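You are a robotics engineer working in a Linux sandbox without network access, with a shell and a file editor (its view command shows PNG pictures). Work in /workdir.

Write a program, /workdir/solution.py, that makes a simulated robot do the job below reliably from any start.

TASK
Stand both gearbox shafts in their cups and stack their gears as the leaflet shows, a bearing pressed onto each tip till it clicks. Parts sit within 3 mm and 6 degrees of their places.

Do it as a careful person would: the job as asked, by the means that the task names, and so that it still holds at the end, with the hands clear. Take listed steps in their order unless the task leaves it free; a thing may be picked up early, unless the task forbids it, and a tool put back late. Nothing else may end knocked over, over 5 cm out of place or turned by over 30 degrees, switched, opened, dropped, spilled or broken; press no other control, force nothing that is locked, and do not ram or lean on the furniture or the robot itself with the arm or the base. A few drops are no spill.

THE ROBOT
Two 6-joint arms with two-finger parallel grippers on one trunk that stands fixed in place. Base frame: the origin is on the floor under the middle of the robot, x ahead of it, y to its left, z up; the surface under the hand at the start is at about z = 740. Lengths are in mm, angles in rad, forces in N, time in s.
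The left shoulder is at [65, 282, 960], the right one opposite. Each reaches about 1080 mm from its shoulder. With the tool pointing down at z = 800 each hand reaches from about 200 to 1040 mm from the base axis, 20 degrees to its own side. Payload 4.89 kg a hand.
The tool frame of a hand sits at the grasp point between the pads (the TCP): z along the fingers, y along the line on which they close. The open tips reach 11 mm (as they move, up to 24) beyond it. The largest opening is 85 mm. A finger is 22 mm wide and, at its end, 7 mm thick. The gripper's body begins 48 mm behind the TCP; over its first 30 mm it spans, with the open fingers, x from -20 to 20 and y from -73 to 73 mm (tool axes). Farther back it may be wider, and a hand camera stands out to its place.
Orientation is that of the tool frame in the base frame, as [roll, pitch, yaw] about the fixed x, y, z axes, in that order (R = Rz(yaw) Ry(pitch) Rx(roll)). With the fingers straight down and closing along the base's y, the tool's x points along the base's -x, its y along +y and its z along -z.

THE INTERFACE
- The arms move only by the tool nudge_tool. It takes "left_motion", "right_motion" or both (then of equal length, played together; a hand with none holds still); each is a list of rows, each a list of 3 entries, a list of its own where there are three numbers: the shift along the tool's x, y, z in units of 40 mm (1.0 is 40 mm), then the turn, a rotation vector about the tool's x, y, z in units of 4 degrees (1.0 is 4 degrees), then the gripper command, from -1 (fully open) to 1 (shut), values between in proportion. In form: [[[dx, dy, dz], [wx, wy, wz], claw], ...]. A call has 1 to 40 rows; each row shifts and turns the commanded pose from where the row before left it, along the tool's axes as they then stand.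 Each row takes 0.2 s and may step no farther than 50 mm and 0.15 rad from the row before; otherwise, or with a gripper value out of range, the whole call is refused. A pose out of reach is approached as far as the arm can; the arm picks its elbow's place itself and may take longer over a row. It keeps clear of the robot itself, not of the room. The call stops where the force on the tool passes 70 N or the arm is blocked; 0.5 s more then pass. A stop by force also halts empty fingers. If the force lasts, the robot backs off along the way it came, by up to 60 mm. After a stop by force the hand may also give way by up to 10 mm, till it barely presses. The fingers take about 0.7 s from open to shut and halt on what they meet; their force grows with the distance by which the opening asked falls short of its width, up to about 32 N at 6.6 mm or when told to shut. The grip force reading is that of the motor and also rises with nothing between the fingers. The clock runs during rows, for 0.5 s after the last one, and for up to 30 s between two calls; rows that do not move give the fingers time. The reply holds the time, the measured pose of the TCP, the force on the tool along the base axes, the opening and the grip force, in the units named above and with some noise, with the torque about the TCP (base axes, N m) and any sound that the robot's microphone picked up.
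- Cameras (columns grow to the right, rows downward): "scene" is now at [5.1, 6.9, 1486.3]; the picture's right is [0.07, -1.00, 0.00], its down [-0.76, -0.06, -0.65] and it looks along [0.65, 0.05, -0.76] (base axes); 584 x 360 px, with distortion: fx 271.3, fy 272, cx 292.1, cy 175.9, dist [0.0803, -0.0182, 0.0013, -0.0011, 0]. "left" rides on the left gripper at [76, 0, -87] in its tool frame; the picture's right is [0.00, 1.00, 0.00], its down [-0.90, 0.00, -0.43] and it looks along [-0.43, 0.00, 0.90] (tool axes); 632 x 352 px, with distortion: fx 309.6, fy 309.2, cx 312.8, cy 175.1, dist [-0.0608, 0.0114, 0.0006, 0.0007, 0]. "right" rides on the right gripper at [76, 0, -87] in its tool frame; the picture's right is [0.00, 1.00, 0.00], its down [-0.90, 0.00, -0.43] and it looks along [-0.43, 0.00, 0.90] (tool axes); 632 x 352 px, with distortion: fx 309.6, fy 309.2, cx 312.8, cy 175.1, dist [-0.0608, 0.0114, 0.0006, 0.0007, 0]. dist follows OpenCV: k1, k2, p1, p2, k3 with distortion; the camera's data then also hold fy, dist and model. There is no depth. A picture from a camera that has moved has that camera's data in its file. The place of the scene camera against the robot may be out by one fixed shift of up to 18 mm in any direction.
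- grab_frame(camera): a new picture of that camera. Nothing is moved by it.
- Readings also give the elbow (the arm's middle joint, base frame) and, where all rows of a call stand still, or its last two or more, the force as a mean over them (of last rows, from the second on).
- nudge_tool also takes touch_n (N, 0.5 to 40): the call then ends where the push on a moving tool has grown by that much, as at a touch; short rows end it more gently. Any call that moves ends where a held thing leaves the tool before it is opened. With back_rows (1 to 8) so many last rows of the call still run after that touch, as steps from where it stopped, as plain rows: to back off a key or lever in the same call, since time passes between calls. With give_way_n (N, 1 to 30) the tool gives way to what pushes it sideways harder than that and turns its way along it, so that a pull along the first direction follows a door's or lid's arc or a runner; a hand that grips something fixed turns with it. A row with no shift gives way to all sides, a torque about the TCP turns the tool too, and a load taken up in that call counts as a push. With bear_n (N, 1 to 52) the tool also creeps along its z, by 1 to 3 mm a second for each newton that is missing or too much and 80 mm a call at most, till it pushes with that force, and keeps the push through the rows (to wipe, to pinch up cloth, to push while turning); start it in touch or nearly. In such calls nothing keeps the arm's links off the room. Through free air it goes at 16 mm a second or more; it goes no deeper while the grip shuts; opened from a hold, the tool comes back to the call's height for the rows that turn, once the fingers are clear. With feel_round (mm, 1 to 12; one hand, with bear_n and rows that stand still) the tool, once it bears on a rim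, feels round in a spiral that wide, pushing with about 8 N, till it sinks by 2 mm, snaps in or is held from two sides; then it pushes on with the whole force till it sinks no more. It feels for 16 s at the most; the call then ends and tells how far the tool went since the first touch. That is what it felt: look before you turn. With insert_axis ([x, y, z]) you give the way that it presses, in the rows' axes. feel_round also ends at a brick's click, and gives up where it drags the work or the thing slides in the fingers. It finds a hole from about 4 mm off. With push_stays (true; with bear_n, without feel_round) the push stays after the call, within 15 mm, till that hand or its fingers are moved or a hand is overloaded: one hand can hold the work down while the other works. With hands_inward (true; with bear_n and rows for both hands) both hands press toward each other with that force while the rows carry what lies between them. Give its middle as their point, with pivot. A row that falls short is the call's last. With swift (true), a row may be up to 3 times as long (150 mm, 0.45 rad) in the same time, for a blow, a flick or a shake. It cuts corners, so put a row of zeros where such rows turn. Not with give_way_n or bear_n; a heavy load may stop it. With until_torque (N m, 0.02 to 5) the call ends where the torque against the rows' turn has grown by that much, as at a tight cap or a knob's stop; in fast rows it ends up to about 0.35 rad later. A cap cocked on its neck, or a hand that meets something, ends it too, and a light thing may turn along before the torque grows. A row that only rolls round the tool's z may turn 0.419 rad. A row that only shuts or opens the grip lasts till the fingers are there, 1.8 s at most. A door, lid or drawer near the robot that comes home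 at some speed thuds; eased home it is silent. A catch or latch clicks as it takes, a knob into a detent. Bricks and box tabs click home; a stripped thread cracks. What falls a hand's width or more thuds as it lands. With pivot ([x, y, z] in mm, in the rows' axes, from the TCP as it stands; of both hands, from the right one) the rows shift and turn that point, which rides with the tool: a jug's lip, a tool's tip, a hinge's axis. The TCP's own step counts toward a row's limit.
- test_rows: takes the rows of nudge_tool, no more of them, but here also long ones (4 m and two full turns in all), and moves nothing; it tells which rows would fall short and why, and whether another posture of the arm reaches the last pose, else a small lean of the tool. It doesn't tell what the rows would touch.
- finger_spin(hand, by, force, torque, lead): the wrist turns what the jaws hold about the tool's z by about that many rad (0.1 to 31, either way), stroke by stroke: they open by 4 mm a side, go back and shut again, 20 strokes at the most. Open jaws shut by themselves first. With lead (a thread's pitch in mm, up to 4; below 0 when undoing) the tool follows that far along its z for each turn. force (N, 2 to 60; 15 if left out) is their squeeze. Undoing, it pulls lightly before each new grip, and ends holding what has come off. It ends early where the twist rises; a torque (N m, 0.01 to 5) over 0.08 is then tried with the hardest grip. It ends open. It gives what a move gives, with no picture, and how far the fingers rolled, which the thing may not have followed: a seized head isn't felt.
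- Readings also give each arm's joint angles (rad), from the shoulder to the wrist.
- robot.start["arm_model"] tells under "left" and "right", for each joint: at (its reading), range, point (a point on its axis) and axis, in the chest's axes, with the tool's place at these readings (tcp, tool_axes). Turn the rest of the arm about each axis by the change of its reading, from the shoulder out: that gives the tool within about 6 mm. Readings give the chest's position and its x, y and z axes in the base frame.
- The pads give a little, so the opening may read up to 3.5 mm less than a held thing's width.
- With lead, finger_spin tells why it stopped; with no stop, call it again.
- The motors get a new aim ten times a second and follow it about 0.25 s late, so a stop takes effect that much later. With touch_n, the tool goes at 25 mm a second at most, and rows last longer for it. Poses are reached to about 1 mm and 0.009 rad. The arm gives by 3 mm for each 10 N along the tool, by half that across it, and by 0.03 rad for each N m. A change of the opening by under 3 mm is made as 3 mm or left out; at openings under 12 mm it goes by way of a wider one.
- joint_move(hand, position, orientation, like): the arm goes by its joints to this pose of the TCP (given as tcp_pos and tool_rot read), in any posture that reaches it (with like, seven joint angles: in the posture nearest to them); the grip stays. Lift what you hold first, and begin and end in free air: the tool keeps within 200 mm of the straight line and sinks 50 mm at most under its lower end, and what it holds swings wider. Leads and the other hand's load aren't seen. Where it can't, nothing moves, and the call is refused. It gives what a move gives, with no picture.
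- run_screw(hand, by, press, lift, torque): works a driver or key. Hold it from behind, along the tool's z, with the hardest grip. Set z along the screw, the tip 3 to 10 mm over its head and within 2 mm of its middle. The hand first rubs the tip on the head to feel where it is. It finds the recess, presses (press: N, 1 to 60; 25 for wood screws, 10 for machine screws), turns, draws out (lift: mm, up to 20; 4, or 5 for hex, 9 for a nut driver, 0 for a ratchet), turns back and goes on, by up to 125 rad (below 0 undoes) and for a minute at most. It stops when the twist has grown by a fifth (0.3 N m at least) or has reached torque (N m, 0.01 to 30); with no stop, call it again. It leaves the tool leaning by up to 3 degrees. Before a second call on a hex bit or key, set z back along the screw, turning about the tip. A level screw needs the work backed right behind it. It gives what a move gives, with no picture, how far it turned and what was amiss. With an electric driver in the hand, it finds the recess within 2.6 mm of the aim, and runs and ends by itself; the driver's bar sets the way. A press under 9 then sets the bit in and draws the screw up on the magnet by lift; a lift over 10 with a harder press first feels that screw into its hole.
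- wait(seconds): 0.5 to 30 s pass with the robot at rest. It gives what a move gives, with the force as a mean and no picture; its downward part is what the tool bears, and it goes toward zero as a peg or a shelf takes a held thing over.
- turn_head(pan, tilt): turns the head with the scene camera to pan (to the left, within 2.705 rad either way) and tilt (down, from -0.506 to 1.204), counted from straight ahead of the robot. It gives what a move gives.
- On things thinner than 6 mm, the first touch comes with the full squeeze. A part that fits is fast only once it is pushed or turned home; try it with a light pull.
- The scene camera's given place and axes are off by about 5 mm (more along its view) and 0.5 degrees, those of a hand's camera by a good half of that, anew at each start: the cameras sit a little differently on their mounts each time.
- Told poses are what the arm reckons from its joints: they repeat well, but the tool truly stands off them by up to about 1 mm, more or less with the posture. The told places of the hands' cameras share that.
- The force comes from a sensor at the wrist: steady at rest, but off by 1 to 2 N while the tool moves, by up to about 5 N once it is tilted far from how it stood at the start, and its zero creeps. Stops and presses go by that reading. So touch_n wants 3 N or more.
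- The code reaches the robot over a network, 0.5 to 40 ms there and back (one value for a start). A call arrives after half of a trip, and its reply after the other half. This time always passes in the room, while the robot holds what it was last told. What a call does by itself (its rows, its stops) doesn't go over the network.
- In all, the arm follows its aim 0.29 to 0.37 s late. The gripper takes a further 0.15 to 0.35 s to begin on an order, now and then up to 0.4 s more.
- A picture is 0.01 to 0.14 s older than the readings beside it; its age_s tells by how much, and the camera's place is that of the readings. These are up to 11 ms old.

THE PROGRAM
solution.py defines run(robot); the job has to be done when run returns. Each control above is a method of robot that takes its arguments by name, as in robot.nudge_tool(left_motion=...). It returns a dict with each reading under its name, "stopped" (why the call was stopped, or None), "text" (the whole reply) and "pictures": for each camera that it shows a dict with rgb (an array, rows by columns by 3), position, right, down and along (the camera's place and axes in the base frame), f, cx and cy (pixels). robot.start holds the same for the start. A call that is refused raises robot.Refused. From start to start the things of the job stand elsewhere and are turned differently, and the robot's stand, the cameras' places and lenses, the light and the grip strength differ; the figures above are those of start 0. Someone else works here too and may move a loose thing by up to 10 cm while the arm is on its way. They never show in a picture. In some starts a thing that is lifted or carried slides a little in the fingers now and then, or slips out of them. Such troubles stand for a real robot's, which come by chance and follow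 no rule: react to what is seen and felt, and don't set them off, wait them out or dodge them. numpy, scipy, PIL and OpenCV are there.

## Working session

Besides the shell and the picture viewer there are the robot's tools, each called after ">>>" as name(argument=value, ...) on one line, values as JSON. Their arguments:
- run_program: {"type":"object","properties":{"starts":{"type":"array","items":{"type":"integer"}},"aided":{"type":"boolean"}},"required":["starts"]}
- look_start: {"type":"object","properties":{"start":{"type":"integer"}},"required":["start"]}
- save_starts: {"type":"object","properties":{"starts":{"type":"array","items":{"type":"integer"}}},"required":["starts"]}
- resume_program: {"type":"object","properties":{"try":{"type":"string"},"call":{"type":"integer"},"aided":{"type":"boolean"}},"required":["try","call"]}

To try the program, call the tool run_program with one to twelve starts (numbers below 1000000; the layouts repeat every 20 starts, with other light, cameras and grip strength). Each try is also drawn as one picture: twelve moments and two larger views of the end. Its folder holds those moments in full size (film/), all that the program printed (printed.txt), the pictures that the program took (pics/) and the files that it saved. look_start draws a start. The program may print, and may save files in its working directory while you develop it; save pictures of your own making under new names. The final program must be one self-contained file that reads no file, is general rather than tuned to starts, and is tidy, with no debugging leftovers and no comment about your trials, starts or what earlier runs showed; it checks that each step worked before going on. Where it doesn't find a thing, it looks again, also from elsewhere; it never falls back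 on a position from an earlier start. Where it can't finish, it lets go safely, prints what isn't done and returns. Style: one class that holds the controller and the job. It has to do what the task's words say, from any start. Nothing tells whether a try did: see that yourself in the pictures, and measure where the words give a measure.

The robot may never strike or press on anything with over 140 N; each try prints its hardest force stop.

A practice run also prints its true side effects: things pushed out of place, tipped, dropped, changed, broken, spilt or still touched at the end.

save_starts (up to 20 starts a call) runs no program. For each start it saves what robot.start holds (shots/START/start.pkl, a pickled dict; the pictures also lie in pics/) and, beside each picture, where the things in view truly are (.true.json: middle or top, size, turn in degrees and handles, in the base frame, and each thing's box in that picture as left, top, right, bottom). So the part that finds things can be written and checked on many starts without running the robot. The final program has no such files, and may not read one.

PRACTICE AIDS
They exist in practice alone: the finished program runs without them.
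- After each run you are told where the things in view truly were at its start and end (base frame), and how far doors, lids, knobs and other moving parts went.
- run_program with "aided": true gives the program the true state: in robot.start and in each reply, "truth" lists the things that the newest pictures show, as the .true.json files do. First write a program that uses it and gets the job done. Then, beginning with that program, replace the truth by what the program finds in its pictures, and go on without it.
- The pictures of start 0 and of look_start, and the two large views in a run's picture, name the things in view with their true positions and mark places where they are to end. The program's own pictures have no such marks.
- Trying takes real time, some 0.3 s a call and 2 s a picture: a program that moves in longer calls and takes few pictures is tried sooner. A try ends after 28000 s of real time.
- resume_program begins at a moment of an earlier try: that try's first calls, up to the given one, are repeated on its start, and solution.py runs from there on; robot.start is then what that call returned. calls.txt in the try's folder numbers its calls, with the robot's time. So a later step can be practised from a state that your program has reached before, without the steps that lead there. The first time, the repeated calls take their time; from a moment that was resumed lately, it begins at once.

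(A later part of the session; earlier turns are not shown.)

```bash
cd /workdir && sed -n 300,600p p2.py; cat dbg.py; cat mk.sh
```

```text
    def locate(self, kind, cup):
        """Look closely at a part of a kind, searching for it if need be. Gives the hand, the part and the views."""
        sweeps = [((-225, -65, 95), (120, 360)), ((-290, -145, 15, 160), (20, 240, 480))]
        for _ in range(8):
            thing = self.choose(kind, cup)
            if thing:
                self.forget(thing)
                seen, views = self.inspect_shaft(thing) if kind in SHAFTS else self.inspect_ring(thing)
                if seen:
                    self.loose.append(seen)
                    return self.hand_for(middle(thing)), seen, views
                self.notice(views)
            elif sweeps:
                self.loose = []
                self.notice(self.survey(*sweeps.pop(0)))
        raise RuntimeError('no %s was found' % kind.name)

    # ------------------------------------------------------------------------------ picking

    def touch(self, hand, start, depth, opening, yaw=0):
        """Lower the fingertips from a place. Gives the height at which they meet something, or None."""
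        above = pose(start + reach(opening) * UP, turn(z=yaw) @ DOWN)
        if self.travel(hand, above, opening) and self.feel(hand, pose(-depth * UP) @ above) > 1.2:
            return self.tool(hand)[2, 3] - reach(opening)
        return None

    def obstacles(self, apart_from):
        things = [thing for thing in self.loose + self.placed() if thing is not apart_from]
        stand = [block(self.stand @ pose(PLATE * UP), 55, 100, 0)]
        stand += [block(self.stand @ pose(at), 0, 0, 19) for at in CUPS]
        return np.array(self.fixtures + stand + [one for thing in things for one in blocks_of(thing)])

    def last_look(self, hand, thing, views):
        """The part as it lies between the open fingers, or None if it is not there any more."""
        view = self.look(hand)
        if thing.kind in SHAFTS:
            seen = fit_shaft([view], thing.kind, thing.pose)
        else:
            seen = fit([view], thing.kind, [thing.pose], lattice((3, 3, 0), 0.75), (3, 3, 0, 0, 0, 5), thing.pose[:3, :3])
        if seen.score < 0.17 or norm(middle(seen) - middle(thing)) > 3.5:
            return None
        return seen

    def pick(self, hand, thing, views):
        """Take a part and lift it. Tells whether it is in the hand."""
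        blocks = self.obstacles(thing)
        grasp = plan_grasp(thing, blocks, self.failed)
        across = grasp.tool[:3, 1]
        back = unit(UP - across[2] * across)
        flat = thing.kind is WASHER and grasp.room < 2.5
        arrived = self.travel(hand, pose(30 * back) @ grasp.tool, grasp.opening) and self.feel(hand, grasp.tool) < 2
        seen = arrived and self.last_look(hand, thing, views)
        if seen:
            aside = (middle(seen) - self.tool(hand)[:3, 3]) @ across
            if abs(aside) > 0.8:
                self.shift(hand, aside * across)
            if flat:
                self.feel(hand, pose(-3 * back) @ self.aim[hand])
            self.grip(hand, 0)
        if not seen or abs(self.width(hand) - thing.kind.width) > 1.5:
            self.failed.append(grasp.tool)
            self.grip(hand, grasp.opening)
            self.shift(hand, 30 * back, 10)
            return False
        self.forget(thing)
        self.load = SimpleNamespace(kind=thing.kind, hand=hand, pose=centred(seen, self.tool(hand)), source=self.aim[hand])
        away = self.way_out(seen)
        if away.any():
            self.feel(hand, pose(away + 0.6 * UP) @ self.aim[hand], 6)
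        self.feel(hand, pose(16 * UP) @ self.aim[hand], 12)
        return self.keeps_load()

    def way_out(self, thing):
        """The level shift that takes a part out from under the washers which overhang it."""
        shift = np.zeros(3)
        for other in self.loose:
            away = (middle(thing) - middle(other)) * (1, 1, 0)
            if other.kind is WASHER:
                shift += unit(away) * max(3 + (thing.kind.width + WASHER.width) / 2 - norm(away), 0)
        return shift

    def release(self):
        hand, width = self.load.hand, self.load.kind.width
        self.load = None
        self.grip(hand, width + 9)
        self.shift(hand, 12 * UP, 6)

    def put_back(self):
        """Return the load, if there still is one, to where it was taken from."""
        hand, source = self.load.hand, self.load.source
        if self.keeps_load() and self.travel(hand, pose(25 * UP) @ source):
            self.feel(hand, source)
        if self.keeps_load():
            self.release()
        self.load = None

    # ------------------------------------------------------------------------------ fitting parts

    def on_axis(self, cup, height):
        return apply(self.stand, CUPS[cup] + height * UP)

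    def load_height(self):
        return (self.tool(self.load.hand) @ self.load.pose)[2, 3] - self.height(0)

    def seat(self, kind, cup):
        """The height at which the lower face of the next part comes to rest."""
        if kind in SHAFTS:
            return CUP_FLOOR
        if kind is BEARING:
            return SHOULDER
        below = [part for part in self.built if part.cup == cup and part.kind is not BUSH][-1]
        return below.pose[2, 3] + (below.kind.steps[1][2] if below.kind in SHAFTS else below.kind.height)

    def follow_load(self, view):
        """See how the load sits between the fingers."""
        load, tool = self.load, self.tool(self.load.hand)
        where = tool @ load.pose
        if load.kind in SHAFTS:
            seen = fit([view], load.kind, [where], lattice((8,), 0.5) * where[:3, 2], (0, 0, 3, 0, 0, 0), where[:3, :3])
        else:
            axes = tool[:3, :3]
            seen = fit([view], load.kind, [where], lattice((1, 0, 0), 0.5) @ axes.T, (1, 0.3, 0, 0, 0, 5), axes)
            centre = pose(middle(seen), axes)
            guesses = [centre @ pose(axes=turn(y=pitch)) @ inv(centre) @ where for pitch in (0, -8, 8, -16, 16)]
            slid = fit([view], load.kind, guesses, lattice((7, 0, 7), 0.7) @ axes.T, (3, 0.3, 3, 0, 8, 5), axes)
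            if slid.score > 1.35 * seen.score:
                seen = slid
        if seen.score > (0.08 if load.kind in SHAFTS else 0.17):
            load.pose = inv(tool) @ seen.pose

    def follow_stand(self, view):
        """See where the stand is now. Tells whether it is about where it was."""
        load = SimpleNamespace(kind=self.load.kind, pose=self.tool(self.load.hand) @ self.load.pose)
        stand = fit_level([without(view, self.placed() + [load])], STAND, self.stand, 6)
        if stand.score > 0.22:
            self.stand = pose((*stand.pose[:2, 3], self.height(0)), stand.pose[:3, :3])
        return stand.score > 0.22

    def over(self, cup, height, aside=(0, 0), spin=0):
        return held_over(self.load, self.on_axis(cup, height) + (*aside, 0), heading(self.stand[:3, :3]) + spin)

    def line_up(self, cup, height):
        """Bring the load over a cup and look at both. Tells whether the load is still held."""
        hand = self.load.hand
        for _ in range(3):
            self.travel(hand, self.over(cup, height))
            if not self.keeps_load():
                return False
            view = self.look(hand)
            self.follow_load(view)
            if self.follow_stand(view):
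                return True
            self.find_stand(hand)
        raise RuntimeError('the gear stand was not seen under the part')

    def enter(self, cup, mouth, goal, needed):
        """Lower the load past a mouth by the needed depth, feeling for the way in. Gives the shift that worked."""
        hand = self.load.hand
        for aside in ((0, 0), (1.3, 0), (-1.3, 0), (0, 1.3), (0, -1.3), (2.6, 0), (-2.6, 0), (4, 0), (-4, 0)):
            self.move(hand, self.over(cup, mouth + 5, aside), 8)
            if self.keeps_load():
                self.feel(hand, self.over(cup, goal, aside))
            if not self.keeps_load():
                break
            if self.load_height() < mouth - needed:
                return aside
            self.shift(hand, (mouth + 5 - self.load_height()) * UP, 8)
        return None

    def mesh_keys(self, cup, goal, aside):
        """Turn a keyed gear till it passes the splines' ends; the deeper it sinks, the less it is off."""
        hand, spin = self.load.hand, 0
        for way in (1, -1, -1):
            sunk = SHOULDER - self.load_height()
            if sunk > 8.5 or not self.keeps_load():
                return
            self.shift(hand, (sunk + 1) * UP, 4)
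            spin += way * np.clip((6.6 - sunk) / 0.175, 8, 25)
            self.move(hand, self.over(cup, SHOULDER + 1, aside, spin))
            self.feel(hand, self.over(cup, goal, aside, spin))

    def pass_shoulder(self, cup, goal, aside):
        for nudge in ((1, 0), (-1, 0), (0, 1), (0, -1)):
            sunk = SHOULDER - self.load_height()
            if sunk > 4 or goal > SHOULDER - 4 or not self.keeps_load():
                return
            self.move(self.load.hand, self.over(cup, SHOULDER + 1, np.add(aside, nudge)))
            self.feel(self.load.hand, self.over(cup, goal, np.add(aside, nudge)))

    def stand_shaft(self, cup):
        if self.line_up(cup, 10) and self.enter(cup, 0, CUP_FLOOR + 1, 10):
            self.release()

    def thread(self, cup):
        """Feed a ring down the shaft as far as the palm allows, and let it settle."""
        kind = self.load.kind
        if not self.line_up(cup, TIP + 13):
            return
        goal = max(self.seat(kind, cup) + 3, TIP - 44 - self.load.pose[2, 3])
        aside = self.enter(cup, TIP, goal, 6)
        if aside:
            (self.mesh_keys if kind.keyed else self.pass_shoulder)(cup, goal, aside)
            self.release()

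    def excess(self, hand, kind, cup):
        """By how much the top of the stack is felt above where the new part's should be."""
        top = self.seat(kind, cup) + kind.height
        lowest = max(top - 8, TIP - 69)
        felt = self.touch(hand, self.on_axis(cup, TIP + 12), TIP + 12 - lowest,
                          0 if kind in SHAFTS else 19.5, heading(self.stand[:3, :3]))
        return min(lowest - top, 0) if felt is None else felt - self.height(top)

    def jog(self, hand, kind, cup, height, spin):
        """Take a ring that has caught on the shaft, turn it a little and let it go again."""
        place = self.on_axis(cup, max(height + 2, TIP - 68) + reach(kind.width))
        yaw = heading(self.stand[:3, :3])
        self.shift(hand, 5 * UP)
        self.grip(hand, kind.width + 9)
        self.feel(hand, pose(place, turn(z=yaw) @ DOWN))
        self.grip(hand, 0)
        if abs(self.width(hand) - kind.width) < 2:
            self.feel(hand, pose(4 * UP) @ self.aim[hand], 8)
            self.move(hand, pose(self.aim[hand][:3, 3], turn(z=yaw + spin) @ DOWN))
        self.grip(hand, kind.width + 9)

    def settled(self, hand, kind, cup):
        """Feel whether the part is in its place, and help it down if it has caught on the way."""
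        for spin in (22, 22, -15, 30, -22, 0):
            excess = self.excess(hand, kind, cup)
            if excess < 1.7 or kind in SHAFTS:
                return abs(excess) < min(kind.height - 0.6, 3)
            self.jog(hand, kind, cup, self.seat(kind, cup) + excess, spin)
        raise RuntimeError('the %s does not go down to its place' % kind.name)

    def press_bearing(self, hand, cup):
        for force in (30, 40):
            self.touch(hand, self.on_axis(cup, TIP + 4), 16, 17, heading(self.stand[:3, :3]))
            self.shift(hand, -25 * UP, 1.5, touch_n=force)
            clicked = any(word in str(self.reply.get('heard')) for word in ('snap', 'click'))
            self.rise(hand)
            if clicked:
                return
        raise RuntimeError('the bearing did not click')

    def install(self, kind, cup):
        for _ in range(7):
            hand, thing, views = self.locate(kind, cup)
            if self.pick(hand, thing, views):
                (self.stand_shaft if kind in SHAFTS else self.thread)(cup)
            if self.load:
                self.put_back()
            left_at = self.tool(hand)[:3, 3]
            if norm((left_at - self.on_axis(cup, 0))[:2]) < 25 and self.settled(hand, kind, cup):
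                if kind is BEARING:
                    self.press_bearing(hand, cup)
                self.built.append(SimpleNamespace(kind=kind, cup=cup, pose=pose(CUPS[cup] + self.seat(kind, cup) * UP)))
                return
            if self.missing([kind]):
                self.notice(self.look_about(left_at))
        raise RuntimeError('the %s could not be put in place' % kind.name)

    def run(self):
        try:
            self.set_up()
            for kind, cup in LEAFLET:
                self.install(kind, cup)
            print('Both shafts are built and both bearings have clicked.')
        except (RuntimeError, self.robot.Refused) as trouble:
            print('Stopped: %s.' % trouble)
            print('Not done: %s.' % ', '.join(kind.name for kind, _ in LEAFLET[len(self.built):]))
            if self.load:
                self.put_back()
        for hand in SIDES:
            self.park(hand)


def run(robot):
    GearboxJob(robot).run()


# ======== development wrapper ========
import pickle, time, traceback
np.set_printoptions(precision=1, suppress=True, linewidth=200)
class Rec:
    def __init__(s, robot):
        s.r = robot; s.start = robot.start; s.Refused = robot.Refused; s.n = 0; s.np = 0; s.truth = robot.start.get('truth')
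        s.f = open('rec.pkl', 'wb') if type(robot).__name__ != 'Fake' else None
        s.save('start', {}, robot.start)
    def save(s, name, k, r):
        r = dict(r); r['pictures'] = {c: {**p, 'rgb': cv2.imencode('.png', p['rgb'], [cv2.IMWRITE_PNG_COMPRESSION, 1])[1]} for c, p in (r.get('pictures') or {}).items()} if s.f else 0
        if s.f: pickle.dump((name, k, r), s.f); s.f.flush()
    def __getattr__(s, name):
        def call(**k):
            r = getattr(s.r, name)(**k); s.n += 1; s.save(name, k, r); s.truth = r.get('truth') or s.truth
            st = r.get('stopped') or ''
            if r.get('heard') or (st and 'changed by' not in st) or 'out of reach' in r.get('text', ''):
                log('    !', r.get('heard'), st[:70], 'REACH' if 'out of reach' in r.get('text', '') else '', r.get('left_tcp_pos' if 'left_motion' in k else 'right_tcp_pos'))
            return r
        return call
G = SimpleNamespace()
def log(*a): print('[%d]' % G.rec.n, *a, file=G.out, flush=True)
def fmt(x):
    if isinstance(x, Kind): return x.name
    if isinstance(x, SimpleNamespace) and hasattr(x, 'kind'):
        t = min(G.rec.truth or [], key=lambda t: norm(middle(x) - t['centre']), default=None)
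        e = ' err%s' % (middle(x) - t['centre']) + ('/%d' % t['tilt'] if t['tilt'] else '') if t and norm(middle(x) - t['centre']) < 15 else ''
        return '<%s %s lean%s s%.2f%s>' % (x.kind.name, middle(x), lean(x.pose[:3, 2])[:2], getattr(x, 'score', 0), e)
    if isinstance(x, SimpleNamespace) and hasattr(x, 'room'):
        return '<yaw %d lean%s open %.0f room %.1f cost %.1f z %.1f>' % (heading(x.tool[:3, :3] @ DOWN), lean(-x.tool[:3, 2])[:2], x.opening, x.room, x.cost, x.tool[2, 3])
    if isinstance(x, SimpleNamespace): return 'v'
    if isinstance(x, np.ndarray): return str(x[:3, 3]) if x.shape == (4, 4) else str(x) if x.size < 5 else '#'
    if isinstance(x, (list, tuple)): return '(' + ','.join(map(fmt, x)) + ')' if len(x) < 5 else '..'
    if isinstance(x, float): return '%.1f' % x
    return str(x)
def traced(f, after=None, args=True):
    def g(*a, **k):
        t = time.process_time(); r = f(*a, **k); t = time.process_time() - t
        log(f.__name__, ' '.join(fmt(x) for x in a if not isinstance(x, GearboxJob)) if args else '', '->', fmt(r), after(a[0]) if after else '', '%.0fs' % t if t > 3 else '')
        return r
    return g
def held(j): return fmt(SimpleNamespace(kind=j.load.kind, pose=j.tool(j.load.hand) @ j.load.pose)) + ' in hand %s' % middle(j.load) if j.load else ''
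J = GearboxJob
for n in ('excess', 'jog', 'enter', 'mesh_keys', 'pass_shoulder', 'press_bearing', 'put_back', 'survey', 'inspect_ring', 'inspect_shaft', 'touch'): setattr(J, n, traced(getattr(J, n)))
J.last_look = traced(J.last_look, args=False)
J.calibrate = traced(J.calibrate, lambda j: [m[:3, 3] for m in j.mount.values()])
J.find_stand = traced(J.find_stand, lambda j: j.stand[:3, 3])
J.follow_stand = traced(J.follow_stand, lambda j: j.stand[:3, 3])
J.follow_load = traced(J.follow_load, held)
J.pick = traced(J.pick, held, False)
J.notice = traced(J.notice, lambda j: 'missing %s' % [k.name for k in j.missing(RINGS + SHAFTS)] + ''.join('\n      ' + fmt(t) for t in j.loose))
_feel = J.feel
def feel(j, hand, goal, force=4):
    r = _feel(j, hand, goal, force)
    if j.load and r > 1.5: log('      feel left %.1f h %.1f F' % (r, j.load_height()), j.reply[hand + '_wrist_force'], j.reply[hand + '_torque'], held(j))
    return r
J.feel = feel
plan_grasp = traced(plan_grasp, args=False)
_install = J.install
def save_state(j):
    if G.rec.f: pickle.dump({k: v for k, v in vars(j).items() if k not in ('robot', 'reply', 'loose', 'built')} | {k: [{**vars(t), 'kind': t.kind.name} for t in getattr(j, k)] for k in ('loose', 'built')}, open('state%d.pkl' % G.rec.n, 'wb'))
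def install(j, kind, cup):
    log('=====', len(j.built), kind.name, 't', j.reply['t']); save_state(j); _install(j, kind, cup)
def finish():
    import resource; print('cpu %.0f rss %d' % (time.process_time(), resource.getrusage(0).ru_maxrss / 1e3))
J.install = install
def run(robot):
    G.rec = Rec(robot); G.out = open('log.txt', 'w') if G.rec.f else None
    GearboxJob(G.rec).run()
    finish()
cat p1.py p2.py > final.py; if [ "$1" = final ]; then cp final.py solution.py; else cat final.py dbg.py > solution.py; fi
```

```bash
cd /workdir; echo ------; cat rv.py; echo ------; cat dd.py; echo -----; cat an.py st.py ed.py; ls runs; df -h . | tail -1
```

```text
------
import glob, re, functools
from final import *
import final as S
from rp import load, dec
from u import L,W,grid
np.set_printoptions(precision=2,suppress=True,linewidth=200)
KINDS={k.name:k for k in RINGS+SHAFTS}
load=functools.lru_cache(3)(load)
def job_at(run,call):
    R=load(run); ns=sorted(int(re.findall(r'state(\d+)',f)[0]) for f in glob.glob(f'runs/{run}/state*.pkl'))
    n=max([m for m in ns if m<=call] or ns[:1]); st=L(f'runs/{run}/state{n}.pkl')
    j=GearboxJob(SimpleNamespace(start=R[0][2],grab_frame=lambda camera:dec(R[call][2])))
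    for k in ('loose','built'): st[k]=[SimpleNamespace(**{**t,'kind':KINDS[t['kind']]}) for t in st[k]]
    vars(j).update(st); j.reply=[r for _,_,r in R[:call+1] if 'left_tcp_pos' in r][-1]
    return j
def view(run,call):
    R=load(run); j=job_at(run,call); h=R[call][1]['camera']; v=j.look(h); v.tool=j.tool(h); v.job=j; v.hand=h; v.truth=R[call][2].get('truth'); v.w=j.width(h); return v
def frames(run): return [i for i,(n,k,r) in enumerate(load(run)) if n=='grab_frame']
def bright(im): return (255*(im/255.)**.6).astype(np.uint8)
def draw(v,th,half=60,zoom=2,mark=True):
    uv=seen_edges(v,th.kind,th.pose)[1]; c=(uv.min(0)+uv.max(0))/2
    A=np.array([[zoom,0,zoom*(half-c[0])],[0,zoom,zoom*(half-c[1])]])
    im=cv2.warpAffine(bright(v.rgb),A,(int(2*half*zoom),)*2,flags=cv2.INTER_CUBIC)
    for q in np.round(uv*zoom+A[:,2]).astype(int):
        if mark and 0<=q.min() and q.max()<im.shape[0]: cv2.circle(im,tuple(map(int,q)),1,(255,0,255),-1)
    return im
def T(kind,p): return SimpleNamespace(kind=kind,pose=p)
------
from rv import *
import time
RUNS=[f'019_start{s}' for s in (22,24,25,26,27,28,29,32,33,34,38)]
def kind_of(t):
    n=t['name']
    if n=='necked gear': return BLUE_NECKED if t['size'][0]<40 else STEEL_NECKED
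    return KINDS.get({'shaft collar':'collar','gear bush':'bush','shaft bearing':'bearing'}.get(n,n))
def floors_of(j): return np.array([block(j.board@pose((27,0,TABLE)),2000,2000,0),block(j.board@pose((27,0,BOARD_TOP)),152,390,0),block(j.stand@pose(PLATE*UP),55,100,0)])
def survey_calls(r):
    n=int(re.findall(r'\[(\d+)\] SURVEY',open(f'runs/{r}/log.txt').read())[0]); return [c for c in frames(r) if c>n]
def truths(r):
    out=[]
    for c in survey_calls(r)[::-1]:
        for t in load(r)[c][2]['truth']:
            if kind_of(t) and all(norm(np.subtract(t['centre'],o['centre']))>3 or o['name']!=t['name'] for o in out): out.append(t)
    return out
def closes(r):
    fr=frames(r); T_=truths(r)
    for n,c in re.findall(r'\[(\d+)\] CLOSE .*\[(.*)\]',open(f'runs/{r}/log.txt').read()):
        i=fr.index(int(n)); c=np.array(c.split(),float); yield min(T_,key=lambda t:norm(t['centre']-c)),fr[i-1:i+1]
-----
import sys,re,glob
# prints only the install blocks that were not plain
for d in sys.argv[1:]:
    txt=open(d+'/log.txt').read(); blocks=re.split(r'(?=\[\d+\] =====)',txt)
    print('#####',d,open(d+'/printed.txt').read().strip().replace('\n',' ')[:150])
    for b in blocks[1:]:
        odd=b.count('] inspect_')!=1 or 'jog' in b or 'put_back' in b or 'False' in b or re.search(r'enter .*-> (None|\((?!0,0))',b) or re.search(r'! (?!snap)',b)
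        if odd:
            ls=[l for l in b.splitlines() if not l.startswith('      <')]
            print(ls[0],'|',' '.join(re.sub(r'\[\d+\]\s+','',l).split(' ')[0]+('!' if 'False' in l or '-> (None' in l or 'last_look  -> None' in l else '') for l in ls[1:] if not re.search(r'feel left|touch|follow_|plan_grasp',l)))
import sys,re,collections,numpy as np
np.set_printoptions(precision=2,suppress=True)
S=collections.defaultdict(list); E=collections.defaultdict(list); X=collections.defaultdict(list); I=collections.defaultdict(list)
for d in sys.argv[1:]:
    for b in re.split(r'(?=\[\d+\] =====)',open(d+'/log.txt').read())[1:]:
        name=re.match(r'\[\d+\] ===== \d+ (.*) t ',b)[1]; last=b[b.rfind('] pick '):]
        hs=re.findall(r'feel left \S+ h (\S+)',last)
        if hs: S[name].append('/'.join(hs))
        m=re.search(r'follow_load.*err\[(.*?)\]',last)
        if m: E[name].append(np.array(m[1].split(),float))
        X[name]+=[float(x) for x in re.findall(r'excess .* -> (\S+)',last)]
        I[name]+=[float(x) for x in re.findall(r'inspect_\w+ .* -> \(<.*? s(\d\.\d+)',b)]
for n in X: print(n,len(E[n]),'err',np.median(E[n],0),np.std(E[n],0),'insp %.2f-%.2f'%(min(I[n]),max(I[n])),'exc',np.percentile(X[n],(0,50,100)),'|',' '.join(S[n]))
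class F:
    def __init__(s,f): s.f=f; s.s=open(f).read()
    def rep(s,a,b,new):
        i=s.s.index(a); j=s.s.index(b,i+1) if b else len(s.s); s.s=s.s[:i]+new+s.s[j:]; return s.save()
    def sub(s,a,b,n=1):
        assert s.s.count(a)==n,(a,s.s.count(a)); s.s=s.s.replace(a,b); return s.save()
    def save(s): open(s.f,'w').write(s.s); return s
002_start1
003_start0
004_start0
005_start0
006_start0
007_start0
008_start0
009_start0
010_start0
011_start0
012_start0
013_start0
014_start0
015_start1
015_start10
015_start13
015_start16
015_start18
015_start4
015_start6
015_start8
016_start1
017_start1
018_start0
018_start10
018_start11
018_start12
018_start13
018_start16
018_start18
018_start2
018_start3
018_start4
018_start6
018_start8
019_start22
019_start23
019_start24
019_start25
019_start26
019_start27
019_start28
019_start29
019_start32
019_start33
019_start34
019_start38
/dev/vda        252G  3.5G   78G   5% /
```

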